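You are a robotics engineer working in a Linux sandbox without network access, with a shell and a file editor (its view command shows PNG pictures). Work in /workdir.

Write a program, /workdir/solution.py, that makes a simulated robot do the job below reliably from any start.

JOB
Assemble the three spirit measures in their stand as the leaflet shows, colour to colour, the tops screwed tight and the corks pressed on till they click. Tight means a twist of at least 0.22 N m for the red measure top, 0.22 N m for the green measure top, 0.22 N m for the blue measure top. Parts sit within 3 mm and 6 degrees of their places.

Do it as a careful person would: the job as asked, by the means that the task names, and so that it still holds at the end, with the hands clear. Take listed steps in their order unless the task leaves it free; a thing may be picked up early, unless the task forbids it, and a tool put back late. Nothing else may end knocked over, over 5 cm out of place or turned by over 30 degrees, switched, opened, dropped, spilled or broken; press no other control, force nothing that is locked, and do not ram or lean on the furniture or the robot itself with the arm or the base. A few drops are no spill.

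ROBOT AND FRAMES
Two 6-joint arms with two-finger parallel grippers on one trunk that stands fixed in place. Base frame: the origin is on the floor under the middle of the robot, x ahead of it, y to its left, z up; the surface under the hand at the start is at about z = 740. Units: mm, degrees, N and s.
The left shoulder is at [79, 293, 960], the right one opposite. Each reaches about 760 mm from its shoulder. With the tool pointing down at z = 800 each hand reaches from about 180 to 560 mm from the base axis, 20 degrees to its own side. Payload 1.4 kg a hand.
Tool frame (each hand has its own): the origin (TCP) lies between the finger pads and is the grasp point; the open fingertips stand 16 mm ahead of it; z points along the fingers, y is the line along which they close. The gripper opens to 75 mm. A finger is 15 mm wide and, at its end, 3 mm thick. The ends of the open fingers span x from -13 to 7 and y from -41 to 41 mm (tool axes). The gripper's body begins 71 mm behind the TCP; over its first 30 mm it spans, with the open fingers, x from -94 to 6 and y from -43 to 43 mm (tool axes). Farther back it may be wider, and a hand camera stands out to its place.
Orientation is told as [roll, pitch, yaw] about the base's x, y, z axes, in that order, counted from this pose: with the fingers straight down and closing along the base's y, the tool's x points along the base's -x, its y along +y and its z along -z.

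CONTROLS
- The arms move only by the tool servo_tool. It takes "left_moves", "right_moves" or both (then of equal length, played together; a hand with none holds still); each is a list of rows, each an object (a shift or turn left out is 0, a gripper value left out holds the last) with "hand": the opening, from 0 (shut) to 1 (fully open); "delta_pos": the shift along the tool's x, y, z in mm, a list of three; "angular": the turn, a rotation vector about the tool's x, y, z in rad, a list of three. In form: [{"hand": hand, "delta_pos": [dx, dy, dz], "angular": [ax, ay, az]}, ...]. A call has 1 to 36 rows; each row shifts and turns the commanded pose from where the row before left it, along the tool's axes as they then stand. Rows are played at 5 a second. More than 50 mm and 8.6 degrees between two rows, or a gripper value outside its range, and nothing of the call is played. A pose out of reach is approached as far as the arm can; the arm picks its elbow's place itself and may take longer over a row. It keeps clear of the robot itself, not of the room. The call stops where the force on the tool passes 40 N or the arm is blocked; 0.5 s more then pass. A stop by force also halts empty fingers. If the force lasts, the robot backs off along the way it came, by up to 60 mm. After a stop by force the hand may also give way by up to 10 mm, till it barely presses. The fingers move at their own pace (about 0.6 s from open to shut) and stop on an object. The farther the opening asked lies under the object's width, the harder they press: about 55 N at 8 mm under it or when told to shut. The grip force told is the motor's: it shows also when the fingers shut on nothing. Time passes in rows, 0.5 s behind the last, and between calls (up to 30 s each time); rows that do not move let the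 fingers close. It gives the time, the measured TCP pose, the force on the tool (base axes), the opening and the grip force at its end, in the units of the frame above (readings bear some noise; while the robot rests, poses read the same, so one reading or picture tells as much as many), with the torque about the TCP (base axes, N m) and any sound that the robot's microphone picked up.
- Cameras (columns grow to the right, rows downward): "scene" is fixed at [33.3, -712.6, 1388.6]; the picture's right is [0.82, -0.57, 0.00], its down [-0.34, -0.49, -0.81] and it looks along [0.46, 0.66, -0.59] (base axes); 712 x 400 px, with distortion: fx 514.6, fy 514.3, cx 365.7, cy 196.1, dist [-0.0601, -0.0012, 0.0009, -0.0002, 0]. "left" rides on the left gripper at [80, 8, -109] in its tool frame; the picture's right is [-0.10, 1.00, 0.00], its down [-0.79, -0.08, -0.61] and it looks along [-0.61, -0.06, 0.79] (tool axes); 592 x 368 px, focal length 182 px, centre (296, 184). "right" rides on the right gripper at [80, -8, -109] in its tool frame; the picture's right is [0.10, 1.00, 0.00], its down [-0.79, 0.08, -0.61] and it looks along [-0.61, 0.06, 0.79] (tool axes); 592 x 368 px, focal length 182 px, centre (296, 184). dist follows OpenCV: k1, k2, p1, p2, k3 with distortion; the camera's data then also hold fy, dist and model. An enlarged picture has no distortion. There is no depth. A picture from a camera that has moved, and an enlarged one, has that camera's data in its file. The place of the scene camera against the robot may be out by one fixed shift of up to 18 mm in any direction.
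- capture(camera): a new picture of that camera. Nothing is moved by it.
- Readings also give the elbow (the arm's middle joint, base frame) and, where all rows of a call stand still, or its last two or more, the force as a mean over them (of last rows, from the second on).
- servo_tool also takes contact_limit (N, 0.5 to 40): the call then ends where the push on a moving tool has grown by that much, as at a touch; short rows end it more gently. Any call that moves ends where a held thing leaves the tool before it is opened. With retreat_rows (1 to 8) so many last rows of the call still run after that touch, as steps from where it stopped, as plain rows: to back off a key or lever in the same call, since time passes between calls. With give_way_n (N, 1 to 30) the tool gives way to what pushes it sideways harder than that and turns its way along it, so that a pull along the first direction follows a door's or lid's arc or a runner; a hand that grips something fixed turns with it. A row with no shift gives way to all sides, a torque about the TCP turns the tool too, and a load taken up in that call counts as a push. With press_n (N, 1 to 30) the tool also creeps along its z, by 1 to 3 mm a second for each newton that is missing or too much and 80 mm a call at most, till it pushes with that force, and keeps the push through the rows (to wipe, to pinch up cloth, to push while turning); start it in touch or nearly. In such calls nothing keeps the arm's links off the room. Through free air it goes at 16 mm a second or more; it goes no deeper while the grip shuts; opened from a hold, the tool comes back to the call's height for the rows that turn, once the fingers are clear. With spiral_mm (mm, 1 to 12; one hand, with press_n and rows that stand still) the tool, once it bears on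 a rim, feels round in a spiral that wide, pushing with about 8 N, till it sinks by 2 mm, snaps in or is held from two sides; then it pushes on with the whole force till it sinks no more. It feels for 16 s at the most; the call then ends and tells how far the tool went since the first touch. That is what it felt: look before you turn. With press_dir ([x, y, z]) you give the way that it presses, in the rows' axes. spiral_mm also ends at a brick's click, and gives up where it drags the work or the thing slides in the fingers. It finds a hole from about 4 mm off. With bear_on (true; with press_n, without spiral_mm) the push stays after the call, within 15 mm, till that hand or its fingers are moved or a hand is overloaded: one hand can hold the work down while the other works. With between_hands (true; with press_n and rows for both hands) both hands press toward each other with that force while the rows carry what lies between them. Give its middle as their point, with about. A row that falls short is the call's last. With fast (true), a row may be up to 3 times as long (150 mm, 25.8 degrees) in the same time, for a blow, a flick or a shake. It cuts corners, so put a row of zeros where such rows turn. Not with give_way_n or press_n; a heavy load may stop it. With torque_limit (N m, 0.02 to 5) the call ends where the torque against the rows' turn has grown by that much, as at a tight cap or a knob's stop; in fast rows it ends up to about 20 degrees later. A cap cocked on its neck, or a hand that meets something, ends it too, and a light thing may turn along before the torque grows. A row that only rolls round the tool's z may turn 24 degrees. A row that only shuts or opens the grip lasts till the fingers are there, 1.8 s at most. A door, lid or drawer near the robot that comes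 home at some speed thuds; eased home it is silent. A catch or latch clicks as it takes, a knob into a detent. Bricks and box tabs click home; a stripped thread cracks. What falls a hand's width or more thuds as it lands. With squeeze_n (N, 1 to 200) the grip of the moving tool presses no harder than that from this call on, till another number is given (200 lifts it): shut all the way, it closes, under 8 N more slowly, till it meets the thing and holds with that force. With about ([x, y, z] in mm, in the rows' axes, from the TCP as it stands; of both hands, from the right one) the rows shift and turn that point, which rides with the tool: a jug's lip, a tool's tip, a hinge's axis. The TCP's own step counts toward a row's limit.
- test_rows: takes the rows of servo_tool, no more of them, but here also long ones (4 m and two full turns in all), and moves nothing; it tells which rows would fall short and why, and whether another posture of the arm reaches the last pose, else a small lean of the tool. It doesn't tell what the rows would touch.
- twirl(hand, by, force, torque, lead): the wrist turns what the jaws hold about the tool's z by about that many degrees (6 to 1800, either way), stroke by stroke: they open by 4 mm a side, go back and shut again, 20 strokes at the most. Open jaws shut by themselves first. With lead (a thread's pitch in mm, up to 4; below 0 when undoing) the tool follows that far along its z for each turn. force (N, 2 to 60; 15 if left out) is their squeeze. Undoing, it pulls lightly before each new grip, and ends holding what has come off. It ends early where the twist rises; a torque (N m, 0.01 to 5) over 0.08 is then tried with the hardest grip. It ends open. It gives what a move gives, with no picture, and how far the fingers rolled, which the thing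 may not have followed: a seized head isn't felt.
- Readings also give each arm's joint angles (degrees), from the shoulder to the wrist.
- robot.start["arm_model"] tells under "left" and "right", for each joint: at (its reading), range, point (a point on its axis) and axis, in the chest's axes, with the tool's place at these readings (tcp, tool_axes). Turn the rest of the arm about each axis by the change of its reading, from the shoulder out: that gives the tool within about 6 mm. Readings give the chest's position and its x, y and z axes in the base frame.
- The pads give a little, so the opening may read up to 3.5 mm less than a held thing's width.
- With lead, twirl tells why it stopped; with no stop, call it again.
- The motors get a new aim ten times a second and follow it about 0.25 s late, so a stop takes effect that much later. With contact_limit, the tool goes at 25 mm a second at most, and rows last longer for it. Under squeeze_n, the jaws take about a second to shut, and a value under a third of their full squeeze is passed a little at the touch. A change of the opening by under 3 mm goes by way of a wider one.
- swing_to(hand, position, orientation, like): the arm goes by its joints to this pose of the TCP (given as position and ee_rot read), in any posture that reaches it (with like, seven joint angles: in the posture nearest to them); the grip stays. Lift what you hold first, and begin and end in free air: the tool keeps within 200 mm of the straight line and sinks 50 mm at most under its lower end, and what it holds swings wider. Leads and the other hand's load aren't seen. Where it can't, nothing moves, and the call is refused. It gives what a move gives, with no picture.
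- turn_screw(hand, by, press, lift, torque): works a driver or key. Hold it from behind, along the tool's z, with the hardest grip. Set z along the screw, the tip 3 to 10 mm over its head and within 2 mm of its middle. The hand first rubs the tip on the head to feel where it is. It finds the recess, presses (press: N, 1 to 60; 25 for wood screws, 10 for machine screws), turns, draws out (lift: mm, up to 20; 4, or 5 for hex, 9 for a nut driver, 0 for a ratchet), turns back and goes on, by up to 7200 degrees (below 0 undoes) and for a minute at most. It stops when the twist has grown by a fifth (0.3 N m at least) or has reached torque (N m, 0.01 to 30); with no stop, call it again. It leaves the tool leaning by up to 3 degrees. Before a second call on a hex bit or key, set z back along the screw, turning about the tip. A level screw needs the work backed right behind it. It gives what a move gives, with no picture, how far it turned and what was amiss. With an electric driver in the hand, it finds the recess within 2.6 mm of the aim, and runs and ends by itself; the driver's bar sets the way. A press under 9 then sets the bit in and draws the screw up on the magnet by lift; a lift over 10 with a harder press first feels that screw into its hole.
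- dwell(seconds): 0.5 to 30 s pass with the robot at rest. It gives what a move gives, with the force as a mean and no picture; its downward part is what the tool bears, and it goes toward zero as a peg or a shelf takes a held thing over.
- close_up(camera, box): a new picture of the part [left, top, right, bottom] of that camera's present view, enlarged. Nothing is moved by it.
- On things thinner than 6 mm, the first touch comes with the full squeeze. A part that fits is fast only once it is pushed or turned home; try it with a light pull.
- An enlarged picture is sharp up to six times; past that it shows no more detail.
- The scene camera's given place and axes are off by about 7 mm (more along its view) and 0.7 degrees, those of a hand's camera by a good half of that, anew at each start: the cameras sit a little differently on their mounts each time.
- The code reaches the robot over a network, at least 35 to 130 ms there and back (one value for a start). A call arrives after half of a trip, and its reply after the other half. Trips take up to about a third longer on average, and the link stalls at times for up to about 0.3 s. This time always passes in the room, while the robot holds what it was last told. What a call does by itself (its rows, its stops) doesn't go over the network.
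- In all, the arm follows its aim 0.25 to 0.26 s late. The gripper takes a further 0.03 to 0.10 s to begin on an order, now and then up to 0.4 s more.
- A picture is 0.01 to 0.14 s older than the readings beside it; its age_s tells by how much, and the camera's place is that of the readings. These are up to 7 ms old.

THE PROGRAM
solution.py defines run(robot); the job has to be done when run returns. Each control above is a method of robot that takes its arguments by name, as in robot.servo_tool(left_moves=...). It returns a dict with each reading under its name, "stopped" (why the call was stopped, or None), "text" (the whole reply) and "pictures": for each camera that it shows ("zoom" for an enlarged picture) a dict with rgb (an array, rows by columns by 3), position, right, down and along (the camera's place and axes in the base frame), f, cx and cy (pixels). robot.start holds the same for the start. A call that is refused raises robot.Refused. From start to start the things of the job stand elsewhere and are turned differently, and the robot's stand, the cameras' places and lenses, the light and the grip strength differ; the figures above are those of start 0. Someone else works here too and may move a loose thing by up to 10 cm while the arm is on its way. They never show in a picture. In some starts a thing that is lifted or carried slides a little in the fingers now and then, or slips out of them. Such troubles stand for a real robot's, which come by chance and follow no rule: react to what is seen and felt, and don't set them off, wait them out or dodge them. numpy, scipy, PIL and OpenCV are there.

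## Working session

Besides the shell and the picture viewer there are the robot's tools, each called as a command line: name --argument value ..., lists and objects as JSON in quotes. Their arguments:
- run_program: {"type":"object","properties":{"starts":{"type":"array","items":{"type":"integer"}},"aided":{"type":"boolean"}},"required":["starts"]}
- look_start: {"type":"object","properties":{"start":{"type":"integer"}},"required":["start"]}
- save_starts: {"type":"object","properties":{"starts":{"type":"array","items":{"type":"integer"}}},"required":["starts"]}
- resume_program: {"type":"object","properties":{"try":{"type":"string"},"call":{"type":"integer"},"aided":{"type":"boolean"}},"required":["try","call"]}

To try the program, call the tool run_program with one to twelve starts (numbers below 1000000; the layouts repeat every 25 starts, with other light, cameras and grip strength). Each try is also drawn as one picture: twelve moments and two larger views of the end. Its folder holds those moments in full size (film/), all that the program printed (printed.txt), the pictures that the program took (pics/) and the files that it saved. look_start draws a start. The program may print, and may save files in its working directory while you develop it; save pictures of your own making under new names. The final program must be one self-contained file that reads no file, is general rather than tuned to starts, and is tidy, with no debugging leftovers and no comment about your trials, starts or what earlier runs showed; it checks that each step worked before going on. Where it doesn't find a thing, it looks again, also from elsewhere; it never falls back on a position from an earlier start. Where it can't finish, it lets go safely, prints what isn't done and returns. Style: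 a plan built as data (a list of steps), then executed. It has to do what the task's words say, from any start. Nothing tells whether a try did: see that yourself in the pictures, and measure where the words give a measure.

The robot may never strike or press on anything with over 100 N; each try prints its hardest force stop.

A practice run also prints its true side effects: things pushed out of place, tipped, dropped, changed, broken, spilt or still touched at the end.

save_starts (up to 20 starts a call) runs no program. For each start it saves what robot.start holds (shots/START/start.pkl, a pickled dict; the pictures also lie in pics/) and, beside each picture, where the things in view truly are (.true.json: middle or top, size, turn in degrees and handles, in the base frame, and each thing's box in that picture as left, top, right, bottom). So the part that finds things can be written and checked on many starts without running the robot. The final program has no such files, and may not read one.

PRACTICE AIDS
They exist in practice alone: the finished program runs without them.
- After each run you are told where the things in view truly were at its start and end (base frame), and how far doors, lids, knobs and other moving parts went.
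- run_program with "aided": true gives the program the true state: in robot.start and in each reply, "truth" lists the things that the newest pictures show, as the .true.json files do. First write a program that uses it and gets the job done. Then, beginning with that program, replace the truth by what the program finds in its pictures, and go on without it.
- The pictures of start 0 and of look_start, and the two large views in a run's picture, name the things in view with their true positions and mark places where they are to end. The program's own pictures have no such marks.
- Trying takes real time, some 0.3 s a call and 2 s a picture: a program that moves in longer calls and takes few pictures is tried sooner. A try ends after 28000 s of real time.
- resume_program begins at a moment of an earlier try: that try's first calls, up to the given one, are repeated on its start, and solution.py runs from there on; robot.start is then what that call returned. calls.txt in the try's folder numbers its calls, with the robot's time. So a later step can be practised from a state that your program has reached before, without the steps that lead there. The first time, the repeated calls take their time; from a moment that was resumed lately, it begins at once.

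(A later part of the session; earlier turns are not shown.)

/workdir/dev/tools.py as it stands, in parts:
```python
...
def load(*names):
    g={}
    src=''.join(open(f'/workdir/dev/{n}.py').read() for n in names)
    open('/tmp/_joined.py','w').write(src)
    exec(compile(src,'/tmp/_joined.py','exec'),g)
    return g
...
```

```bash
cd /workdir; cat dev/e_room.py dev/f_calib.py dev/g_survey.py dev/h_plan.py
```

```text
# ---------------------------------------------------------------- the room: what is where, and ways through it
TABLE = 740.0
PLINTH = (Pose(t=[0, 0, 700]), np.array([160.0, 440.0, 195.0]))
WORK_AREA = np.array([[190.0, -660.0], [860.0, 660.0]])


class Stuck(Exception):
    """A step could not be done this way."""


def bearing(side, point):
    """The heading from an arm's shoulder to a point, in degrees."""
    d = point - shoulder(side)
    return np.degrees(np.arctan2(d[..., 1], d[..., 0]))


def stacked(poses):
    return np.array([pose.R for pose in poses]), np.array([pose.t for pose in poses])


class Obstacles:
    """Upright cylinders (x, y, radius, top) and boxes (pose, half sizes) on the table."""

    def __init__(self, cylinders, boxes):
        self.cylinders, self.boxes = np.array(cylinders, float).reshape(-1, 4), list(boxes)

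    def distance(self, points):
        x, y, z = np.moveaxis(points, -1, 0)
        nearest = np.full(x.shape, 1e3)
        for cx, cy, r, top in self.cylinders:
            out, above = np.hypot(x - cx, y - cy) - r, z - top
            nearest = np.minimum(nearest, np.where((out > 0) & (above > 0), np.hypot(out, above), np.maximum(out, above)))
        for pose, half in self.boxes:
            d = np.abs((points - pose.t) @ pose.R) - half
            nearest = np.minimum(nearest, np.linalg.norm(np.maximum(d, 0), axis=-1) + np.minimum(d.max(-1), 0))
        return nearest

    def clearance(self, balls, R, t):
        """For each pose the least distance of the balls from the obstacles; bare points may go close to the table."""
        points = np.einsum('nij,kj->nki', R, balls[:, :3]) + t[:, None]
        over_table = points[..., 2] - TABLE + 20 * (balls[:, 3] <= 1) * (points[..., 2] > TABLE - 2)
        return (np.minimum(self.distance(points), over_table) - balls[:, 3]).min(1)


class Room:
    """The stand, the leaflet and the parts, as far as they have been seen."""

    def __init__(self):
        self.stand, self.labels, self.leaflet = None, COLOURS, None
        self.parts = {(kind, colour): Part(kind, colour) for kind in KINDS for colour in COLOURS}
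        self.surveyed = False

    def pocket(self, colour):
        return self.stand * Pose(rot(2, np.pi / 2), [0, PITCH * (1 - self.labels.index(colour)), FLOOR])

    def placed(self, without=()):
        return [part for part in self.parts.values() if part.place in ('table', 'stand') and part not in without]

    def leaflet_box(self):
        """The sheet and its prop; till it has been seen, all the room where it might stand."""
        slope = Pose(rot(1, SHEET[2])) * Pose(t=[60, 0, SHEET[1] / 2])
        half = np.array([60, SHEET[0] if self.leaflet else 500, SHEET[1] / 2])
        return (self.leaflet or Pose(t=[660, 0, TABLE])) * slope, half

    def obstacles(self, without=(), finished=False):
        """What is in the way; with finished, as if the three measures were complete."""
        boxes, cylinders = [PLINTH], [(*shoulder(side)[:2], 58, 1010) for side in SIGN]
        if not self.surveyed:
            boxes.append((Pose(t=[600, 0, TABLE]), np.array([400.0, 900.0, 118.0])))
        boxes.append(self.leaflet_box())
        if self.stand:
            boxes.append((self.stand * Pose(t=[-8.4, 0, 0]), np.array([44, 162, FLOOR])))
            boxes.append((self.stand, np.array([21.75, PITCH + 34.8, RIM])))
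        for part in self.placed(without):
            for r, z0, z1 in part.solids():
                ends = part.pose([[0, 0, z] for z in np.linspace(z0, z1, 1 + int((z1 - z0) * (1 - part.pose.axis[2] ** 2) / 8))])
                top = part.pose([[0, 0, z0], [0, 0, z1]])[:, 2].max() + r * np.hypot(*part.pose.axis[:2])
                cylinders += [(x, y, r, top) for x, y, _ in ends]
        for colour in COLOURS if finished else ():
            x, y, z = self.pocket(colour).t + [0, 0, CUP + GLASS[colour] + DISC]
            cylinders += [(x, y, 22, z), (x, y, 14, z + 28)]
        return Obstacles(cylinders, boxes)

    def screens(self, without=()):
        opaque = [(part.shape, part.pose) for part in self.placed(without) if part.kind != 'glass']
        if self.leaflet:
            pose, half = self.leaflet_box()
            opaque.append((Shape(hulls=[box_planes(-half, half)]), pose))
        return opaque + ([(STAND, self.stand)] if self.stand else [])


def raised(arm, pose, level):
    """The pose lifted to a level, and drawn in or leaned as far as the arm's reach asks for."""
    pose = pose.nudged(UP * max(level - pose.t[2], 0))
    inward = unit((shoulder(arm.side) - pose.t) * [1, 1, 0])
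    for k in range(14):
        for lean in (0, 1):
            option = pose.nudged(inward * 10 * k, np.cross(UP, inward) * np.radians(2.0 * k * lean))
            if arm.reaches(option.R, option.t):
                return option
    return None


def route(arm, goal, obstacles):
    """A joint path from where the arm is to a pose, up and over whatever lies between; None if there is none."""
    start, balls = arm.tool(), arm.balls()
    ends = obstacles.clearance(balls, *stacked([start, goal]))
    best, best_margin = None, -4.0
    for level in [0, *np.arange(min(start.t[2], goal.t[2]) + 25, 1080, 25)]:
        a, b = raised(arm, start, level), raised(arm, goal, level)
        if a is None or b is None:
            continue
        qa, qb = arm.joints(a), arm.joints(b)
        n = int(max(np.linalg.norm(b.t - a.t) / 34, np.degrees(np.abs(qb - qa).max()) / 6)) + 1
        across = [qa + (qb - qa) * share for share in eased(n)]
        path = (arm.line(a, 150, start) if a.t[2] > start.t[2] + 1 else []) + across
        path += arm.line(goal, 150, b) if b.t[2] > goal.t[2] + 1 else []
        checked = np.vstack([path, (np.array(path) + np.vstack([arm.joints(start), *path[:-1]])) / 2])
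        R, t = stacked([arm.pose_at(q) for q in checked])
        from_ends = [np.linalg.norm((t - end.t)[:, :2], axis=1) for end in (start, goal)]
        needed = np.minimum(24, np.minimum(*(clear - 2 + 0.3 * far for clear, far in zip(ends, from_ends))))
        margin = (obstacles.clearance(balls, R, t) - needed).min()
        if margin > best_margin and arm.reaches(R, t, 0).all():
            best, best_margin = path, margin
        if best_margin >= 0:
            break
    return best


def vantages(arm, target, obstacles, distances, leans=(2, 14, 27, 40), turns=(0, -25, 25, -50, 50), above=(14, 25)):
    """Tool poses in free air from which the hand's camera shows the target clear of the fingers."""
    poses = []
    for distance, lean, turn, angle in itertools.product(distances, leans, turns, above):
        R = tool_rot(bearing(arm.side, target) + turn, lean)
        ray = R @ arm.mount.R @ [0, -np.sin(np.radians(angle)), np.cos(np.radians(angle))]
        poses.append(Pose(R, target - distance * ray - R @ arm.mount.t))
    R, t = stacked(poses)
    good = np.flatnonzero(arm.reaches(R, t, 10))
    return [poses[i] for i in good[obstacles.clearance(arm.balls(), R[good], t[good]) > 22]]


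# ---------------------------------------------------------------- calibration against the stand
class Calibration:
    """Joint zeros and camera mounts of both arms, and the stand's pose, from sightings of the stand."""

    def __init__(self, arms):
        self.arms, self.sightings, self.seen_mounts = arms, [], {}
        self.x = np.zeros(28)
        self.stand = None

    def unpack(self, x, side):
        own = x[4:16] if side == 'left' else x[16:28]
        mount = nominal_mount(side).nudged(own[6:9], np.radians(own[9:12]))
        return Pose(rot(2, np.radians(x[3])), x[:3] + [550, 0, 740]), np.radians(own[:6]), mount

    def add(self, arm, view, fit):
        floor = np.diag(np.r_[[0.7] * 3, np.radians([0.12] * 3)] ** 2)
        whiten = np.linalg.cholesky(np.linalg.inv(9 * fit.covariance + floor)).T
        self.sightings.append((arm.side, arm.bent(), view.pose.inv() * fit.pose, whiten))
        self.solve()

    def add_fingers(self, arm):
        """Where the hand's camera sees the point between the fingertips tells where the camera sits."""
        tool, tips = arm.tool(), np.array([0.0, 0.0, 10.0])
        view = arm.look(tool(block(10, arm.gap / 2 + 10, -22, 20)))
        view.screens = []
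        fit = locate(view, hand_shape(arm.gap)[0], tool, [7, 7, 7, 0.3, 0.3, 0.3], 14)
        P('fingers', fit.support, fit.pose.t - tool.t) #D
        if fit.support > 0.45:
            self.seen_mounts[arm.side] = view.pose.inv()(fit.pose(tips)), tips
            self.solve()

    def misfits(self, x):
        out = [x[:4] / [300, 500, 5, 15]] + [own / ([2.0] * 6 + [5.0] * 3 + [0.35] * 3) for own in (x[4:16], x[16:28])]
        parts = {side: self.unpack(x, side) for side in self.arms}
        for side, place in self.seen_mounts.items():
            out.append((parts[side][2](place[0]) - place[1]) / 0.3)
        for side, q, seen, whiten in self.sightings:
            stand, offset, mount = parts[side]
            p, R = fk(side, q + offset)
            found = Pose(R, p) * mount * seen
            out.append(whiten @ np.r_[found.t - stand.t, rotlog(found.R @ stand.R.T)])
        return np.concatenate(out)

    def solve(self):
        self.x = least_squares(self.misfits, self.x, loss='soft_l1', f_scale=2.0, max_nfev=25, ftol=1e-4).x
        for side, arm in self.arms.items():
            stand, arm.offset, arm.mount = self.unpack(self.x, side)
        self.stand = stand if self.sightings else None


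def parking(side):
    heading = -45.0 * SIGN[side]
    return Pose(tool_rot(heading, 12), shoulder(side) + rot(2, np.radians(heading)) @ [270, 0, 30])


def see_stand(arm, expected, reach):
    view = arm.look(expected(STAND_BLOCK), 8)
    turned = [expected.nudged(turn=view.pose.axis * np.radians(k)) for k in (0, -2, 2)]
    rough = locate(view, STAND_OUTLINE, expected, [reach] * 3 + [4] * 3, reach, turned)
    return view, refine([view], STAND, rough.pose, expected, [30] * 3 + [6] * 3)


# ---------------------------------------------------------------- finding things on the table
ON_TABLE = (25, 25, 1.5, 0.7, 0.7, 6)      # spread of a thing that rests on the table
CELL = 56.0
LEAST_SUPPORT = {'body': 0.42, 'spool': 0.5, 'glass': 0.36, 'top': 0.45, 'cork': 0.45}


def find_leaflet(view):
    poses = [Pose(rot(2, np.radians(yaw)), [x, y, TABLE + 2])
             for x in range(660, 780, 28) for y in range(-280, 220, 60) for yaw in range(-12, 13, 4)]
    fits = [refine([view], LEAFLET, pose, pose, (25, 25, 1.5, 0.5, 1, 5), (4, 3, 2, 2))
            for _, pose in search(view, LEAFLET, poses, 40, ON_TABLE, 8)]
    fits = [fit for fit in fits if fit.support > 0.4]
    return max(fits, key=lambda fit: fit.support * fit.count).pose if fits else None


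def turn_foot(view, part, pose):
    """The body's pose, turned about its rod till the foot's edges fit."""
    foot = Shape(part.shape.cones, lines=part.shape.lines, hulls=part.shape.hulls, sides=[])
    level = view
    while level.scale(pose.t) > 2.5:
        level = level.halved()
    poses = [pose * Pose(rot(2, angle)) for angle in np.radians(np.arange(-90, 90, 3))]
    scores = []
    for option in poses:
        _, u, normals, _ = level.edges(foot, option, 2.0)
        scores.append((sample(level.field(1.0), u) * doubled(normals)).sum())
    return poses[int(np.argmax(scores))]


def busy_cells(view, area):
    """Middles of the table's cells within the area where the picture shows sharp edges."""
    gx, gy = view.slopes(1.0)
    sharp = np.argwhere((gx ** 2 + gy ** 2).sum(-1)[::2, ::2] > 36)[:, ::-1] * 2
    spots = view.on_level(sharp, TABLE + 15)
    spots = spots[~view.hidden(spots)][:, :2]
    counts = np.ceil((area[1] - area[0]) / CELL).astype(int)
    middles = np.array(list(itertools.product(*(lo + (np.arange(n) + 0.5) * (hi - lo) / n for lo, hi, n in zip(*area, counts)))))
    return [middle for middle in middles if (np.abs(spots - middle) < 0.5 * CELL + 12).all(1).sum() > 10]


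def sightings(view, part, cells, stances):
    """Fits of the part in the cells; stances are its possible poses over a point on the table."""
    shape = part_shape(part.kind, part.shape.colour, foot=False)
    starts = []
    for x, y in cells:
        poses = [stance.nudged([x, y, TABLE]) for stance in stances]
        starts += [pair for pair in search(view, shape, poses, 0.6 * CELL, ON_TABLE, 2) if pair[0] > 0.2]
    fits = []
    for _, pose in sorted(starts, key=lambda pair: -pair[0])[:8]:
        fit = locate(view, shape, pose, ON_TABLE, 4, keep=1)
        if all(np.linalg.norm(fit.pose.t - other.pose.t) > 8 for other in fits):
            fits.append(fit)
    return fits


def seen_colour(view, shape, pose):
    """The colour that the picture shows on the coloured side of the shape's bands."""
    _, u, normals, which = view.edges(shape, pose, 2.0)
    banded = shape.ways[which] != 0
    u, step = u[banded], normals[banded] * max(0.9 * view.scale(pose.t), 1.3)
    change = (np.sqrt(sample(view.rgb, u + step) + 6.0) - np.sqrt(sample(view.rgb, u - step) + 6.0)).sum(0)
    return max(COLOURS, key=lambda colour: change @ TINT[colour]) if len(u) > 3 else None


def coloured_cells(view, cells, colour):
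    spots = view.on_level(np.argwhere(colour_masks(view.rgb)[colour])[:, ::-1], TABLE + 15)[:, :2]
    return [middle for middle in cells if (np.abs(spots - middle) < CELL).all(1).sum() > 6]


def tiles(area):
    """The area cut into pieces that fit a picture, in an order that keeps the way short."""
    area = np.clip(area, *WORK_AREA)
    nx, ny = np.ceil((area[1] - area[0]) / [225, 225]).astype(int)
    xs, ys = np.linspace(area[0, 0], area[1, 0], nx + 1), np.linspace(area[0, 1], area[1, 1], ny + 1)
    pieces = [np.array([[xs[i], ys[j]], [xs[i + 1], ys[j + 1]]]) for i in range(nx) for j in range(ny)[::1 - 2 * (i % 2)]]
    return sorted(pieces, key=lambda piece: piece[:, 1].mean() < 0)


# ---------------------------------------------------------------- choosing grips
WIDTH = {'body': 7.7, 'spool': 15.0, 'glass': 40.0, 'top': 43.0, 'cork': 25.5}      # where the fingers take it
SQUEEZE = {'body': 45.0, 'spool': 35.0, 'glass': 25.0, 'top': 35.0, 'cork': 30.0}
HEADINGS = np.arange(0.0, 360.0, 7.5)


def opening(part):
    return WIDTH[part.kind] + 22


def grip_on(part, heading, lean):
    """The tool's pose in the part's frame."""
    tips = {'body': BOSS + 9, 'spool': 7.0, 'glass': part.height - 22, 'top': 3.0, 'cork': 8.5}[part.kind]
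    R = tool_rot(heading, lean)
    return Pose(R, UP * (tips + 8 * np.cos(np.radians(lean)) + 7 * abs(np.sin(np.radians(lean)))) - R @ PAD)


def rise(part):
    """How far the hand stands above its grip while it looks at the part from clear above it."""
    return max(part.height - grip_on(part, 0, 0)(PAD)[2] + 22, 40.0)


def seat(part):
    """The height of the part's underside in its measure, and that at which it first meets the measure."""
    h = GLASS[part.colour]
    return {'body': (0, RIM - FLOOR), 'spool': (BOSS, h + ROD_OVER), 'glass': (CUP, h + ROD_OVER),
            'top': (CUP + h, h + ROD_OVER), 'cork': (CUP + h + DISC, CUP + h + 34)}[part.kind]


def merit(arm, R, t, lift, balls, obstacles):
    """How well the arm can stand at these tool poses and rise from them; below zero it cannot."""
    q, slack = ik(arm.side, t, R)
    slack = np.minimum(slack, ik(arm.side, t + UP * lift, R)[1])
    score = np.minimum(slack - 4, 26) * 0.6
    good = np.flatnonzero(score > 0)
    for height in np.linspace(0, lift, int(lift / 30) + 2):
        clear = obstacles.clearance(balls, R[good], t[good] + UP * height)
        score[good] = np.minimum(score[good], np.minimum(clear - 4, 10 + 0.3 * np.minimum(clear - 14, 18)))
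        good = good[score[good] > 0]
    return np.where(score > 0, score * (1 - 0.25 * (q[:, 4] ** 2 + 0.5 * q[:, 5] ** 2) / 3), score)


def grip_merits(arm, part, pose, leans, lift, obstacles):
    """The merit of every lean (rows) and heading (columns) of a grip on the part at this pose."""
    R, t = stacked([pose * grip_on(part, heading, lean) for lean in leans for heading in HEADINGS])
    return merit(arm, R, t, lift, hand_points(arm.side, opening(part)), obstacles).reshape(len(leans), -1)


class Transfer:
    """A way to take a part from one pose to another with one grip."""

    def __init__(self, score, arm, grip, target):
        self.score, self.arm, self.grip, self.target = score, arm, grip, target


def best_transfer(arm, part, leans, taking, target, putting):
    """The best grip that serves at both ends; a body goes in either way round, a round part at any turn."""
    n = len(HEADINGS)
    turns = (0, n // 2) if part.kind == 'body' and target.t[2] > TABLE + 3 else range(n)
    both = np.array([[taking, np.roll(putting, -turn, 1)] for turn in turns])
    scores = np.where(both.min(1) > 0, 0.7 * both.min(1) + 0.3 * both.mean(1), -1)
    k, i, j = np.unravel_index(np.argmax(scores), scores.shape)
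    turn = Pose(rot(2, np.radians(HEADINGS[turns[k]])))
    return Transfer(scores[k, i, j], arm, grip_on(part, HEADINGS[j], leans[i]), target * turn)
```

```bash
cd /workdir; cat dev/i_job.py dev/j_work.py dev/dbg.py; cat build.sh rb.sh; cat e13.py; cat e7.py
```

```text
# ---------------------------------------------------------------- looking and moving about
class Crew:
    """Both arms in the room: how they get about, and what they find out by looking."""

    def __init__(self, robot):
        self.arms = {side: Arm(robot, side) for side in SIGN}
        self.room = Room()
        self.active = None

    def nearer(self, point):
        return self.arms['left' if point[1] > 0 else 'right']

    def other(self, arm):
        return self.arms['left' if arm.side == 'right' else 'right']

    def go(self, arm, goal):
        """Takes the arm to a pose through free air, the other arm having made way."""
        if self.active not in (None, arm):
            idle, self.active = self.active, None
            self.go(idle, parking(idle.side))
        self.active = arm
        path = route(arm, goal, self.room.obstacles())
        if path is None:
            raise Stuck('there is no free way for the arm')
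        stopped = arm.follow(path)
        if stopped:
            raise Stuck(f'the arm was stopped ({stopped})')
        if arm.adrift:
            arm.swing(arm.joints(goal))

    def look(self, arm, points, without=(), margin=3.0):
        view = arm.look(points, margin)
        view.screens += self.room.screens(without)
        if arm.held and arm.held not in without and arm.held.kind != 'glass':
            view.screens.append((arm.held.shape, arm.tool() * arm.grasp))
        return view

    def watch(self, arm, points, distances, shun=(), leans=(2, 14, 27, 40)):
        """Brings the hand's camera to where it shows the points, away from the joint angles to shun."""
        poses = vantages(arm, points.mean(0), self.room.obstacles(), distances, leans, above=(15, 25, 35))
        hand, best, least = hand_shape(arm.gap)[1], None, np.inf
        for pose in [arm.tool()] + poses:
            view = View(np.zeros((368, 592, 3), np.uint8), pose * arm.mount, 181.5, 296, 184, [(hand, pose)])
            unseen = 1 - np.mean(view.inside(view.project(points), 12) & ~view.hidden(points))
            sight, q = points.mean(0) - view.pose.t, arm.joints(pose)
            cost = 12 * unseen + 0.25 * np.abs(q - arm.q).max() + 3 * max(np.linalg.norm(sight) / max(distances) - 1, 0)
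            cost += 4 * max(unit(sight)[2] + 0.72, 0) + 3 * max(0.8 - unit(sight) @ view.pose.axis, 0)
            cost += sum(2 * max(1 - np.linalg.norm(view.pose.t - eye) / 160, 0) for eye in shun)
            if cost < least:
                best, least = pose, cost
        if np.linalg.norm(best.t - arm.tool().t) > 1 or self.active is not arm:
            self.go(arm, best)

    def calibrate(self):
        """Finds the stand, and measures against it how each arm and its camera are really set."""
        calibration = Calibration(self.arms)
        for arm in self.arms.values():
            arm.swing(arm.joints(parking(arm.side)))
        for arm in self.arms.values():
            stand, eyes = calibration.stand, []
            while len(eyes) < 6 and not stand:
                middle = np.array([545.0, 50.0 * SIGN[arm.side] * -1 - 45, TABLE])
                self.watch(arm, middle + block(60, 190, 0, 1), (360, 420), eyes)
                eyes.append(arm.camera().t)
                stand, self.room.labels = find_labels(arm.look(middle + block(90, 300, 0, 1)), TABLE) or (None, None)
            if not stand:
                raise Stuck('the stand was not found')
            poses = vantages(arm, stand.t, self.room.obstacles(), (240, 290, 340, 400), (2, 14, 27, 40, 50))
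            angles, visited, good = np.array([arm.joints(pose) for pose in poses]), [], 0
            while len(visited) < 10 and (good < 6 or arm.side not in calibration.seen_mounts):
                apart = [np.linalg.norm(angles - angles[i], axis=1) for i in visited]
                visited.append(int(np.argmax(np.min(apart, 0) if visited else [pose.t[2] for pose in poses])))
                self.go(arm, poses[visited[-1]])
                if arm.side not in calibration.seen_mounts:
                    calibration.add_fingers(arm)
                view, fit = see_stand(arm, calibration.stand or stand, 22)
                if fit.support > 0.45:
                    calibration.add(arm, view, fit)
                    good += 1
            if good < 3:
                raise Stuck('the stand was not seen clearly')
        self.room.stand = calibration.stand
        P('cal', calibration.x[:4], calibration.x[4:16], calibration.x[16:], arm.reply['clock']) #D
        LOG.append(('cal', [(a, b, c.R, c.t, d) for a, b, c, d in calibration.sightings], calibration.seen_mounts, calibration.x)) #D

    def find_leaflet(self):
        for arm in (self.active, self.other(self.active)):
            points = np.array([760.0, self.room.stand.t[1], TABLE]) + block(60, 240, 0, 250)
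            self.watch(arm, points, (430, 500, 560), leans=(40, 52, 64))
            self.room.leaflet = find_leaflet(self.look(arm, points + block(30, 90, 0, 0)))
            P('leaflet', self.room.leaflet and (self.room.leaflet.t, rotlog(self.room.leaflet.R))) #D
            if self.room.leaflet:
                return

    def vacant(self, pose, part):
        """Whether a part could lie here, given the other things."""
        middle = pose(UP * part.height / 2)
        others = [other for other in self.room.placed([part]) if other.place == 'table']
        return all(np.linalg.norm((other.pose(UP * other.height / 2) - middle)[:2]) > 20 for other in others)

    def scan(self, arm, area, wanted, stances=None):
        """Looks for the wanted parts in an area of the table, and confirms each find in a closer picture."""
        middle, half = area.mean(0), (area[1] - area[0]) / 2
        view = self.look(arm, np.r_[middle, TABLE] + block(*half + 20, 0, 60), wanted)
        cells, found = busy_cells(view, area), []
        for part in {part.shape.colour and part or part.kind: part for part in wanted}.values():
            where = cells if part.kind in ('spool', 'glass') else coloured_cells(view, cells, part.colour)
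            for fit in sightings(view, part, where, stances(part) if stances else [Pose()]):
                if fit.support > (0.45 if part.kind == 'spool' else 0.28):
                    found.append((fit.support * fit.count ** 0.4, part, fit.pose))
        for _, like, pose in sorted(found, key=lambda find: -find[0]):
            part = next((p for p in wanted if p.place == 'unknown' and (p is like or p.kind == like.kind == 'spool')), None)
            if part and self.vacant(pose, part) and seen_colour(view, part.shape, pose) in (part.shape.colour, None):
                close = self.look(arm, pose(part.block()), [part], 5)
                if part.kind == 'body' and pose.axis[2] > 0.9:
                    pose = turn_foot(close, part, pose)
                fit = locate(close, part.shape, pose, ON_TABLE, 6)
                P('  scan', part, fit.pose.t, 'sup %.2f' % fit.support, fit.count, seen_colour(close, part.shape, fit.pose), '%.0f' % np.degrees(rotlog(fit.pose.R)[2])) #D
                if fit.support > LEAST_SUPPORT[part.kind] and seen_colour(close, part.shape, fit.pose) == part.shape.colour:
                    part.pose, part.place = fit.pose, 'table'
                else: LOG.append(('scan', str(part), pack(close), fit.pose.R, fit.pose.t)) #D

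    def search(self, parts, area=WORK_AREA, rounds=3, stances=None):
        """Looks over an area for parts whose place is unknown, from other sides with each round."""
        eyes = {}
        for turn in range(rounds):
            for k, piece in enumerate(tiles(area)):
                wanted = [part for part in parts if part.place == 'unknown']
                if not wanted:
                    return
                middle = np.r_[piece.mean(0), TABLE]
                arm = self.nearer(middle)
                arm = self.other(arm) if turn == 1 and abs(middle[1]) < 150 else arm
                self.watch(arm, middle + block(*(piece[1] - piece[0]) / 2, 0, 40), (330, 400, 470), eyes.get(k, ()))
                eyes.setdefault(k, []).append(arm.camera().t)
                self.scan(arm, piece, wanted, stances)

    def survey(self):
        self.calibrate()
        self.find_leaflet()
        self.search(list(self.room.parts.values()))
        self.room.surveyed = True


# ---------------------------------------------------------------- handling the parts
ASSEMBLY_LEANS = (16, 22, 28, 34, 40, 46)
STAGING_LEANS = (0, 10, 20, 30, 38, 46, 51, 56)
HOVER = 14.0


def upright(pose):
    """The pose set upright, its turn about its own axis kept."""
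    tilt = np.cross(pose.axis, UP)
    return pose.nudged(turn=tilt * np.arctan2(np.linalg.norm(tilt), pose.axis[2]) / max(np.linalg.norm(tilt), 1e-9))


class Fitter(Crew):
    """Takes the parts up and puts them together."""

    def measure(self, colour):
        return [self.room.parts[kind, colour] for kind in KINDS]

    def see(self, arm, part, expected, spread, reach):
        view = self.look(arm, expected(part.block()), [part], 4 + reach * 0.6)
        fit = locate(view, part.shape, expected, spread, reach)
        P('   see', part, 'sup %.2f' % fit.support, fit.count, fit.pose.t - expected.t, np.degrees(rotlog(fit.pose.R @ expected.R.T)), 'sd', np.sqrt(np.diag(fit.covariance))[:3]) #D
        LOG.append(('see', part.kind, part.colour, part.place, pack(view), fit.pose.R, fit.pose.t, expected.R, expected.t, arm.gap, arm.tool().R, arm.tool().t, arm.side, arm.bent())) #D
        return fit

    def see_held(self, arm):
        fit = self.see(arm, arm.held, arm.tool() * arm.grasp, (3, 3, 3, 2, 2, 3), 5)
        if fit.support > 0.3:
            arm.grasp = arm.tool().inv() * fit.pose
        return fit

    def see_base(self, arm, part):
        """The frame of the part's measure (on the floor of its pocket), from what the part goes onto."""
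        if part.kind == 'body':
            view = self.look(arm, self.room.pocket(part.colour)(block(50, 45, -5, 12)))
            view.screens = [screen for screen in view.screens if screen[0] is not STAND]
            fit = locate(view, STAND, self.room.stand, (4, 4, 3, 0.5, 0.5, 1), 6)
            P('   stand sup %.2f' % fit.support, fit.pose.t - self.room.stand.t, np.degrees(rotlog(fit.pose.R @ self.room.stand.R.T))) #D
            return fit.pose * self.room.stand.inv() * self.room.pocket(part.colour)
        under = self.room.parts['top' if part.kind == 'cork' else 'body', part.colour]
        fit = self.see(arm, under, under.pose, (4, 4, 3, 0.5, 0.5, 2), 6)
        return fit.pose * Pose(t=-UP * seat(under)[0])

    def pick(self, part, transfer):
        arm, grip = transfer.arm, transfer.grip
        P('PICK', part, arm.side, 'score %.1f' % transfer.score, part.pose.t, 'lean %.0f' % np.degrees(np.arccos(-grip.axis[2])), arm.reply['clock']) #D
        goal, start = part.pose * grip, part.pose.t
        arm.hand = opening(part) / OPEN
        self.go(arm, goal.nudged(UP * rise(part)))
        for height in (10, 0, 0):
            fit = self.see(arm, part, part.pose, (6, 6, 3, 0.7, 0.7, 5), 12 if height else 5)
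            goal = goal.nudged(fit.pose.t - part.pose.t)
            part.pose = fit.pose
            off = goal.t - arm.tool().t
            P('  off', off) #D
            if height or np.linalg.norm(off) > 5:
                arm.move(goal.nudged(UP * height), 70)
            elif np.linalg.norm(off) > 1.8:
                arm.settle(goal, slack=(1.0, 0.8, 1.0, 2.0), tries=2)
        arm.grip(0, squeeze_n=SQUEEZE[part.kind])
        arm.play([arm.aim] * 4)
        grasp = arm.tool().inv() * part.pose
        P('  gripped', arm.gap, arm.reply[arm.side + '_grasp_force'], grasp.t) #D
        arm.held, part.place = part, 'hand'
        arm.grasp = grasp.nudged([0, -grasp(grip(PAD))[1], 0])
        arm.move(arm.tool().nudged(UP * 30), 60)
        self.see_held(arm)

    def aim_for(self, arm, base, height, heading):
        """Where the held part and the tool belong, at this height in a measure's frame."""
        place = base * Pose(t=UP * height)
        turn = place.inv() * heading * arm.grasp
        angle = np.arctan2(turn.R[1, 0] - turn.R[0, 1], turn.R[0, 0] + turn.R[1, 1])
        place = place * Pose(rot(2, np.round(angle / np.pi) * np.pi if arm.held.kind == 'body' else angle))
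        return place, place * arm.grasp.inv()

    def offset(self, arm, bias=0.0):
        """Looks at the held part and at what it goes onto; gives that measure's frame and the held part's pose."""
        self.see_held(arm)
        base = self.see_base(arm, arm.held)
        now = arm.tool() * arm.grasp
        return base.nudged(bias * unit(now.t - arm.camera().t)), now

    def align(self, arm, heading, entry, tolerance, bias):
        """Brings the held part to where a dip of the shoulder takes it in; gives the gap that is left."""
        for attempt in range(6):
            base, now = self.offset(arm, bias)
            place, goal = self.aim_for(arm, base, entry, heading)
            slant = arm.slant(now.t)
            shift, turn = place.t - now.t, rotlog(place.R @ now.R.T)
            miss = np.linalg.norm(shift[:2] - slant * shift[2])
            P('  align', shift[:2] - slant * shift[2], 'gap %.1f' % -shift[2], np.degrees(turn)) #D
            if miss < tolerance * (1 + 0.15 * attempt) and -6.5 < shift[2] < -0.7 and np.linalg.norm(turn) < np.radians(2.6):
                break
            hover = np.r_[slant, 1] * 3.5
            if np.linalg.norm(shift + hover) > 5 or np.linalg.norm(turn) > np.radians(3):
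                arm.move(goal.nudged(hover + UP), 40)
            arm.settle(goal.nudged(hover), place.t + hover, (0.5 * tolerance, 1.6, 1.2, 1.2 if arm.held.kind == 'body' else 5), 6, slant)
        return -shift[2]

    def release(self, arm, pose, place):
        part = arm.held
        arm.grip(WIDTH[part.kind] + 14)
        arm.play([arm.aim] * 2)
        arm.held, part.pose, part.place = None, pose, place

    def fit(self, part, transfer):
        arm = transfer.arm
        depth, entry = seat(part)
        heading = transfer.target * transfer.grip
        P('FIT', part, arm.reply['clock']) #D
        pocket = self.room.pocket(part.colour)
        self.go(arm, self.aim_for(arm, pocket, entry + HOVER, heading)[1])
        for attempt in range(6):
            gap = self.align(arm, heading, entry, 0.5, (0, 0.9, -0.9, 0, 1.6, -1.6)[attempt])
            before = arm.tool() * arm.grasp
            arm.dip(gap + 6, before.t)
            sunk = before.t[2] - (arm.tool() * arm.grasp).t[2] - gap
            base, now = self.offset(arm)
            P('  DIP', 'sunk %.1f' % sunk, base.inv()(now.t) - UP * entry, arm.reply[arm.side + '_contact_force']) #D
            if base.inv()(now.t)[2] < entry - 1.5:
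                break
            arm.dip(-4, now.t)
        return base

import pickle,time,base64,zlib
np.set_printoptions(precision=2,suppress=True,linewidth=190)
OUT=open('out.txt','w'); LOG=[]
def P(*a): print(*a,file=OUT,flush=True)
def pack(v): return dict(rgb=v.rgb,R=v.pose.R,t=v.pose.t,f=v.f,c=v.centre+0.5)
def dump(): pickle.dump(LOG,open('log.pkl','wb'))
class Counted:
    def __init__(s,robot,n=0): s.robot,s.n,s.start,s.Refused=robot,n,robot.start,robot.Refused
    def __getattr__(s,name):
        f=getattr(s.robot,name)
        def call(**k):
            s.n+=1
            return f(**k)
        return call
def _p(p): return None if p is None else (p.R.tolist(),p.t.tolist())
def _u(p): return None if p is None else Pose(*p)
def checkpoint(job,label):
    n=job.arms['left'].robot.n
    st=dict(n=n,label=label,active=job.active and job.active.side,stand=_p(job.room.stand),labels=job.room.labels,leaflet=_p(job.room.leaflet),
        parts={k:(_p(p.pose),p.place) for k,p in job.room.parts.items()},
        arms={s:dict(offset=a.offset.tolist(),mount=_p(a.mount),band=a.friction.band.tolist(),doubt=a.friction.doubt.tolist(),links=a.links.tolist(),adrift=a.adrift,hand=a.hand,held=a.held and (a.held.kind,a.held.colour),grasp=_p(a.grasp),aim=a.aim.tolist()) for s,a in job.arms.items()})
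    P('CHECKPOINT',n,label); open('state_%d.txt'%n,'w').write(repr(st))
def restore(job,st):
    r=job.room; r.stand,r.labels,r.leaflet,r.surveyed=_u(st['stand']),st['labels'],_u(st['leaflet']),True
    for k,(p,pl) in st['parts'].items(): r.parts[k].pose,r.parts[k].place=_u(p),pl
    for s,d in st['arms'].items():
        a=job.arms[s]; a.offset,a.mount,a.hand,a.grasp,a.aim=np.array(d['offset']),_u(d['mount']),d['hand'],_u(d['grasp']),np.array(d['aim'])
        if 'band' in d: a.friction.band,a.friction.doubt,a.links,a.adrift=np.array(d['band']),np.array(d['doubt']),np.array(d['links']),d['adrift']
        a.held=d['held'] and r.parts[d['held']]
    job.active=st['active'] and job.arms[st['active']]; job.arms['left'].robot.n=st['n']
def truth(job,*names):
    r=job.arms['left'].robot.capture(camera='scene'); out=[t for n in names for t in r.get('truth',[]) if t['name']==n]
    P('    TRUTH',*['%s %s yaw %s tilt %s;'%(t['name'][-4:],t['centre'],t['yaw'],t['tilt']) for t in out]); return out
def rd(arm):
    r=arm.reply; s=arm.side
    return 'lag %s F %s T %s gap %.1f gf %.1f %s %s'%(np.degrees(arm.aim-arm.q),r[s+'_contact_force'],r[s+'_wrist_torque'],arm.gap,r[s+'_grasp_force'],r['stopped'] or '',{k:v for k,v in r.items() if 'sound' in k or 'heard' in k} or '')
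#!/bin/bash
cd /workdir; cat dev/[a-z]_*.py dev/dbg.py "$@" > solution.py; python3 -m pyflakes solution.py 2>/dev/null; python3 -c "import ast;ast.parse(open('/workdir/solution.py').read())"
#!/bin/bash
# rb.sh run call main.py : build with a saved state
cd /workdir; echo "STATE=$(cat runs/$1/state_$2.txt)" > /tmp/state.py; ./build.sh /tmp/state.py $3

def plan(job,part,side=None):
    room=job.room; pocket=room.pocket(part.colour); depth,entry=seat(part); target=pocket*Pose(t=UP*depth); best=None
    for arm in (job.nearer(pocket.t),):
        a=grip_merits(arm,part,part.pose,ASSEMBLY_LEANS,rise(part),room.obstacles([part]))
        b=grip_merits(arm,part,target,ASSEMBLY_LEANS,entry-depth+HOVER,room.obstacles(job.measure(part.colour)[:KINDS.index(part.kind)+1]))
        t=best_transfer(arm,part,ASSEMBLY_LEANS,a,target,b)
        if best is None or t.score>best.score+3: best=t
    return best
def run(robot):
    job=Fitter(Counted(robot)); restore(job,STATE); room=job.room; arm=job.arms['right']
    try:
        arm.move(arm.tool().nudged(UP*50),60); arm.swing(arm.joints(arm.tool().nudged(UP*10)))
        part=room.parts['cork','blue']; t=plan(job,part)
        job.pick(part,t); base=job.fit(part,t); checkpoint(job,'cork on')
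        names=('blue collared cork','blue measure top','blue measure body'); truth(job,*names)
        place,goal=job.aim_for(arm,base,seat(part)[0],t.target*t.grip)
        arm.move(goal,20,free=False); base,now=job.offset(arm); P('down',base.inv()(now.t)-UP*seat(part)[0],rd(arm)); truth(job,*names)
        checkpoint(job,'cork down')
        q=arm.links.copy(); point=arm.grasp.t
        for f in (2,4,6,8,10,12,14,16,18,20,22):
            st=arm.play([q+arm.friction.lag(q,0)+arm.strain(q,point,f)]*4); P(f,rd(arm),[l for l in arm.reply['text'].split('\n') if not l.startswith(('left','right','chest','clock'))],[k for k in arm.reply if not k.startswith(('left','right','chest','clock'))])
            base,now=job.offset(arm); P('   at',base.inv()(now.t)-UP*seat(part)[0]); truth(job,*names)
            if st: break
        arm.relax(); job.release(arm,now,'stand'); truth(job,*names)
    finally: dump()

def plan(job,part):
    room=job.room; pocket=room.pocket(part.colour); depth,entry=seat(part); target=pocket*Pose(t=UP*depth); best=None
    for arm in (job.nearer(pocket.t),job.other(job.nearer(pocket.t))):
        a=grip_merits(arm,part,part.pose,ASSEMBLY_LEANS,rise(part),room.obstacles([part]))
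        b=grip_merits(arm,part,target,ASSEMBLY_LEANS,entry-depth+HOVER,room.obstacles(job.measure(part.colour)[:KINDS.index(part.kind)+1]))
        t=best_transfer(arm,part,ASSEMBLY_LEANS,a,target,b)
        if best is None or t.score>best.score+3: best=t
    return best
def run(robot):
    job=Fitter(robot)
    try:
        job.survey()
        P('surveyed',job.active.reply['clock'],[str(p) for p in job.room.parts.values() if p.place!='table'])
        for kind in KINDS[:3]:
            for colour in COLOURS:
                part=job.room.parts[kind,colour]
                if kind!='body' and job.room.parts[KINDS[KINDS.index(kind)-1],colour].place!='stand': continue
                t=plan(job,part)
                if t.score<=0: P('no plan',part); continue
                job.pick(part,t); place=job.fit(part,t); arm=t.arm
                job.release(arm,place,'stand')
                arm.move(arm.tool().nudged(UP*(seat(part)[1]-seat(part)[0]+(rise(part) if kind!='spool' else 10))),70)
                f=job.see(arm,part,place,(3,3,3,2,2,3),6); P('  FINAL',job.room.pocket(colour).inv()(f.pose.t))
                part.pose=f.pose
    finally: dump()
```

```bash
cd /workdir; cat e9.py e11.py; cat sv.py dev/tools.py; ls runs
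```

```text
def run(robot):
    job=Fitter(Counted(robot)); restore(job,STATE); room=job.room; arm=job.arms['right']
    try:
        arm.move(arm.tool().nudged(UP*40),60)
        for colour,lean,sq in (('blue',30,6),):
            part=room.parts['top',colour]; part.pose=Pose(t=part.pose.t)
            b=bearing('right',part.pose.t); h0,h1=b+42,b-42
            at=lambda h:part.pose*grip_on(part,h,lean)
            P('slack',[ik('right',at(h).t,at(h).R)[1] for h in (h0,b,h1)])
            arm.hand=(43+16)/75
            job.go(arm,at(h0).nudged(UP*40))
            def sweep(a,b,step=7.5,**o):
                return arm.follow([arm.joints(at(a+(b-a)*s)) for s in eased(int(abs(b-a)/step)+1)],**o)
            def see():
                f=job.see(arm,part,part.pose,(4,4,3,1,1,3),7); part.pose=Pose(t=f.pose.t); return f
            see(); arm.move(at(h0),60); see(); arm.settle(at(h0),slack=(0.8,0.8,1.0,3),tries=3)
            names=(colour+' measure top',colour+' measure body')
            truth(job,*names)
            for k in range(22):
                P('STROKE',k,arm.reply['clock'],'off',at(h0).t-arm.tool().t)
                arm.grip(0,squeeze_n=sq); arm.play([arm.aim]*3)
                sweep(h0,h1,free=False,push=4); P('  end ',rd(arm),'off',at(h1).t-arm.tool().t); truth(job,*names)
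                if k==0: P(arm.reply['text'])
                arm.play([arm.q+arm.lag(arm.q,np.zeros(6))]*2)
                arm.grip(59); P('  open',rd(arm))
                sweep(h1,h0); f=see(); t=truth(job,*names)
                if f.support<0.5 or t[1]['tilt']>2: break
                if np.linalg.norm(at(h0).t-arm.tool().t)>1.5: arm.settle(at(h0),slack=(0.8,0.8,1.0,3),tries=2)
                checkpoint(job,'stroke')
    finally: dump()

def run(robot):
    job=Fitter(Counted(robot)); restore(job,STATE); room=job.room; arm=job.arms['right']
    try:
        colour,lean='blue',30
        part=room.parts['top',colour]
        b=bearing('right',part.pose.t); h0,h1=b+42,b-42
        at=lambda h:part.pose*grip_on(part,h,lean)
        names=(colour+' measure top',colour+' measure body')
        truth(job,*names)
        arm.grip(0,squeeze_n=40); arm.play([arm.aim]*3)
        h=h0; last=arm.joints(at(h))
        for k in range(30):
            h-=4 if k<3 else 2; q=arm.joints(at(h)); way=np.sign(q-last); last=q
            aim=q+arm.lag(q,way)+arm.strain(q,PAD,4)
            st=arm.play([aim]*3)
            J=jacobian('right',arm.q+arm.offset,arm.tool()(PAD)); J[:3]/=1000
            W=np.linalg.solve(J.T,STIFFNESS*(arm.aim-arm.q-arm.lag(q,way)))
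            P('%.0f'%(h0-h),rd(arm),'W',W,'turned %.1f'%np.degrees(rotlog(arm.tool().R@at(h0).R.T)[2])); t=truth(job,*names)
            extra=[l for l in arm.reply['text'].split('\n') if not l.startswith(('left','right','chest','clock'))]
            if extra: P(extra, [k for k in arm.reply if not k.startswith(('left','right','chest','clock'))])
            if st or t[1]['tilt']>5: break
        arm.play([arm.q+arm.lag(arm.q,np.zeros(6))]*2)
        arm.grip(59); truth(job,*names)
    finally: dump()
import sys; sys.path.insert(0,'dev')
from tools import *
g=load(*ALL); Pose=g['Pose']
L=pickle.load(open(f'runs/{sys.argv[1]}/log.pkl','rb'))
S=[e for e in L if e[0]=='see']
if len(sys.argv)==2:
    print(' '.join(f'{i}:{e[2][0]}{e[1]}/{e[3][0]}' for i,e in enumerate(S))); sys.exit()
cols,sc=int(sys.argv[2]),float(sys.argv[3]); ims=[]
for i in eval('np.r_['+sys.argv[4]+']'):
    e=S[i]; v=unpack(g,e[4]); sh=g['part_shape'](e[1],None if e[1]=='spool' else e[2])
    v.screens=[(g['hand_shape'](e[9])[1],Pose(e[10],e[11]))]
    ims.append(draw(v,[(sh,Pose(e[5],e[6]))],sc,text=f'{i} {e[1]} {e[2]} {e[3]}'))
mont(ims,cols)
import sys,pickle,json,glob,os,time
import numpy as np, cv2
np.set_printoptions(precision=2,suppress=True,linewidth=170)
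def load(*names):
    g={}
    src=''.join(open(f'/workdir/dev/{n}.py').read() for n in names)
    open('/tmp/_joined.py','w').write(src)
    exec(compile(src,'/tmp/_joined.py','exec'),g)
    return g
def draw(view,items,scale=1.0,flip=True,text=''):
    im=np.ascontiguousarray(view.rgb[:,:,::-1]); im=np.clip(im*(1.0 if im.mean()>110 else 110/im.mean()),0,255).astype('u1')
    im=cv2.resize(im,None,fx=scale,fy=scale,interpolation=cv2.INTER_CUBIC if scale>1 else cv2.INTER_AREA)
    for shape,pose in items:
        P,u,n,w=view.edges(shape,pose,4/scale)
        if not len(u): continue
        g,wt=view.nearest_edges(u,n,2,1.0,shape.colour,shape.ways[w]!=0)
        for p,gg,ww in zip(u,g,wt):
            c=(0,255,0) if abs(gg)<0.9 and ww>0.3 else (0,0,255)
            x,y=np.rint((p+0.5)*scale-0.5).astype(int); im[max(y,0):y+1,max(x,0):x+1]=c
            if scale<=1.5: im[y:y+2,x:x+1]=c
            else: im[y:y+2,x:x+2]=c
    if flip: im=np.ascontiguousarray(im[::-1,::-1])
    cv2.putText(im,text,(3,12),0,0.42,(0,255,255),1)
    return im
def mont(ims,cols,fn='/workdir/pics/m.png'):
    H=max(i.shape[0] for i in ims); W=max(i.shape[1] for i in ims)
    ims=[cv2.copyMakeBorder(i,0,H-i.shape[0],0,W-i.shape[1],0) for i in ims]
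    while len(ims)%cols: ims.append(ims[0]*0)
    cv2.imwrite(fn,np.vstack([np.hstack(ims[i:i+cols]) for i in range(0,len(ims),cols)]))
def mkview(g,c):
    R=np.array([c['right'],c['down'],c['along']],float).T; U,_,V=np.linalg.svd(R)
    return g['View'](c['rgb'],g['Pose'](U@V,c['position']),c['f'],c['cx'],c['cy'])
def readpic(fn):
    c=json.load(open(fn[:-4]+'.json')); c['rgb']=cv2.imread(fn)[:,:,::-1].copy(); return c
def fitdims(g,make,D,free,obs,rounds=5,verbose=True):
    """obs: list of [view,pose,extra]; make(D,extra)->Shape. Refines the free dimensions and the poses."""
    for it in range(rounds):
        reach=[3,2.5,2,1.5,1.5,1.5,1.5,1.5][it]
        H=np.zeros((len(free),)*2); b=np.zeros(len(free)); sup=[]
        for o in obs:
            v,pose,ex=o; sh=make(D,ex)
            F=g['refine']([v],sh,pose,pose,[20]*3+[10]*3,reaches=(reach,reach)); o[1]=pose=F.pose; sup.append(F.support)
            P,u,n,w=v.edges(sh,pose)
            if len(u)<10: continue
            gap,wt=v.nearest_edges(u,n,reach,1.0,sh.colour,sh.ways[w]!=0); wt=wt/(1+(gap/(0.5*reach))**2)**2
            eye=pose.inv()(v.pose.t); A,_,wh=sh.all_edges(eye,spacing=5/v.scale(pose.t)); cnt=np.bincount(wh).tolist()
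            from scipy.spatial import cKDTree
            idx=cKDTree(A).query(P)[1]
            W=pose(P); p=(W-v.pose.t)@v.pose.R
            sl=np.c_[n,-(n*p[:,:2]).sum(1)/p[:,2]]*v.f/p[:,2:]@v.pose.R.T
            Jp=np.c_[sl,np.cross(W-pose.t,sl)]
            Jd=[]
            for k in free:
                E=dict(D);E[k]+=0.01
                Jd.append((((make(E,ex).all_edges(eye,cnt)[0]-A)[idx]@pose.R.T)*sl).sum(1)/0.01)
            Jd=np.array(Jd).T
            Hpp=Jp.T@(Jp*wt[:,None])+np.diag([1e-3]*3+[1]*3); Hpd=Jp.T@(Jd*wt[:,None]); S=np.linalg.solve(Hpp,Hpd)
            H+=Jd.T@(Jd*wt[:,None])-Hpd.T@S; b+=Jd.T@(wt*gap)-S.T@(Jp.T@(wt*gap))
        H+=np.eye(len(free))*2; st=np.linalg.solve(H,b)
        for k,s in zip(free,st): D[k]+=float(s)
    if verbose: print('support',np.round(np.mean(sup),3),{k:f'{D[k]:.2f}~{s:.2f}' for k,s in zip(free,np.sqrt(np.diag(np.linalg.inv(H))))})
    return D
ALL=[os.path.basename(f)[:-3] for f in sorted(glob.glob('/workdir/dev/[a-z]_*.py'))]
def unpack(g,d): return g['View'](d['rgb'],g['Pose'](d['R'],d['t']),d['f'],*d['c'])
002_start0
003_start0
004_start0
005_start0
005_start1
006_start13
006_start15
006_start3
007_start18
007_start3
008_start0
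008_start1
008_start10
008_start11
008_start2
008_start3
008_start4
008_start5
008_start6
008_start7
008_start8
008_start9
009_start0
009_start2
009_start9
010_start2
011_start2
012_start2
013_start2
014_start2
015_start2
016_start2
```

```bash
cd /workdir; ls shots | tr '\n' ' '; ls shots/0 shots/0/pics; python3 -c "
import json,glob
for f in sorted(glob.glob('shots/0/pics/*.true.json')):
    d=json.load(open(f)); print(f,type(d),len(d))
d=json.load(open(sorted(glob.glob('shots/0/pics/*scene.true.json'))[0]))
for t in (d if isinstance(d,list) else d['things']): print({k:v for k,v in t.items() if k!='box'})
"; cat runs/016_start2/printed.txt | tail -5; ls runs/016_start2
```

```text
0 1 10 11 12 13 14 15 16 17 18 19 2 3 4 5 6 7 8 9 shots/0:
pics
start.pkl

shots/0/pics:
000_left.json
000_left.png
000_left.true.json
000_right.json
000_right.png
000_right.true.json
000_scene.json
000_scene.png
000_scene.true.json
shots/0/pics/000_left.true.json <class 'dict'> 2
shots/0/pics/000_right.true.json <class 'dict'> 2
shots/0/pics/000_scene.true.json <class 'dict'> 2
{'name': 'red measure body', 'centre': [551.0, 147.0, 781.0], 'size': [56.0, 42.0, 83.0], 'yaw': 62.0, 'tilt': 0, 'foot_top_z': [740.0, 823.0]}
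{'name': 'valve spool', 'centre': [398.0, -37.0, 750.0], 'size': [21.0, 21.0, 21.0], 'yaw': -161.0, 'tilt': 0, 'foot_top_z': [740.0, 761.0]}
{'name': 'short sight glass', 'centre': [299.0, 213.0, 758.0], 'size': [40.0, 40.0, 36.0], 'yaw': 167.0, 'tilt': 0, 'foot_top_z': [740.0, 776.0]}
{'name': 'green measure body', 'centre': [444.0, 307.0, 788.0], 'size': [56.0, 42.0, 96.0], 'yaw': 127.0, 'tilt': 0, 'foot_top_z': [740.0, 836.0]}
{'name': 'valve spool', 'centre': [434.0, 190.0, 750.0], 'size': [21.0, 21.0, 21.0], 'yaw': 124.0, 'tilt': 0, 'foot_top_z': [740.0, 761.0]}
{'name': 'medium sight glass', 'centre': [321.0, -67.0, 764.0], 'size': [40.0, 40.0, 49.0], 'yaw': -39.0, 'tilt': 0, 'foot_top_z': [740.0, 789.0]}
{'name': 'blue measure body', 'centre': [592.0, 253.0, 797.0], 'size': [56.0, 42.0, 115.0], 'yaw': -84.0, 'tilt': 0, 'foot_top_z': [740.0, 855.0]}
{'name': 'valve spool', 'centre': [634.0, 13.0, 750.0], 'size': [21.0, 21.0, 21.0], 'yaw': -103.0, 'tilt': 0, 'foot_top_z': [740.0, 761.0]}
{'name': 'tall sight glass', 'centre': [621.0, -103.0, 774.0], 'size': [40.0, 40.0, 68.0], 'yaw': 26.0, 'tilt': 0, 'foot_top_z': [740.0, 808.0]}
{'name': 'red measure top', 'centre': [507.0, -350.0, 757.0], 'size': [43.0, 43.0, 34.0], 'yaw': 80.0, 'tilt': 0, 'foot_top_z': [740.0, 774.0]}
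{'name': 'red collared cork', 'centre': [673.0, -212.0, 754.0], 'size': [31.0, 31.0, 28.0], 'yaw': 45.0, 'tilt': 0, 'foot_top_z': [740.0, 768.0]}
{'name': 'green measure top', 'centre': [583.0, -461.0, 757.0], 'size': [43.0, 43.0, 34.0], 'yaw': 41.0, 'tilt': 0, 'foot_top_z': [740.0, 774.0]}
{'name': 'green collared cork', 'centre': [622.0, -297.0, 754.0], 'size': [31.0, 31.0, 28.0], 'yaw': 148.0, 'tilt': 0, 'foot_top_z': [740.0, 768.0]}
{'name': 'blue measure top', 'centre': [396.0, -251.0, 757.0], 'size': [43.0, 43.0, 34.0], 'yaw': -26.0, 'tilt': 0, 'foot_top_z': [740.0, 774.0]}
{'name': 'blue collared cork', 'centre': [274.0, -191.0, 754.0], 'size': [31.0, 31.0, 28.0], 'yaw': -133.0, 'tilt': 0, 'foot_top_z': [740.0, 768.0]}
calls.txt
film
film.png
log.pkl
out.txt
pics
printed.txt
solution.py
state_867.txt
state_872.txt
```

```bash
cd /workdir; python3 -c "
import json,glob
d=json.load(open('shots/0/pics/000_scene.true.json')); print(d.keys())
for k in d:
    if k!='things': print(k,d[k])
for s in range(20):
    names={}
    for f in glob.glob(f'shots/{s}/pics/*.true.json'):
        for t in json.load(open(f))['things']: names[t['name'],tuple(t['centre'])]=t
    print(s,len(names),[ (k[0],k[1],v['yaw']) for k,v in names.items() if not any(w in k[0] for w in ('body','spool','glass','top','cork'))])
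"; grep -h "^cal\|^leaflet" runs/008_start*/out.txt | cut -c1-60; cat runs/008_start0/printed.txt | head
```

```text
dict_keys(['time_s', 'things'])
time_s 0.0
0 15 []
1 15 []
2 15 []
3 16 [('scrap tray', (510.0, 715.0, 753.0), -90.0)]
4 15 []
5 16 [('pink pane', (424.0, -728.0, 750.0), -54.0)]
6 15 []
7 16 [('scrap tray', (510.0, 765.0, 753.0), -90.0)]
8 16 [('pink pane', (424.0, -728.0, 750.0), -54.0)]
9 16 [('pink pane', (424.0, -778.0, 750.0), -54.0)]
10 15 []
11 15 []
12 16 [('pink pane', (424.0, -728.0, 750.0), -54.0)]
13 16 [('scrap tray', (510.0, 715.0, 753.0), -90.0)]
14 15 []
15 15 []
16 16 [('scrap tray', (510.0, 865.0, 753.0), -90.0)]
17 16 [('pink pane', (424.0, -778.0, 750.0), -54.0)]
18 15 []
19 16 [('scrap tray', (510.0, 715.0, 753.0), -90.0)]
Traceback (most recent call last):
  File "solution.py", line 1025, in run
    cal=calibrate(arms,room)
  File "solution.py", line 1013, in calibrate
    pr=r[0]
       ~^^^
```

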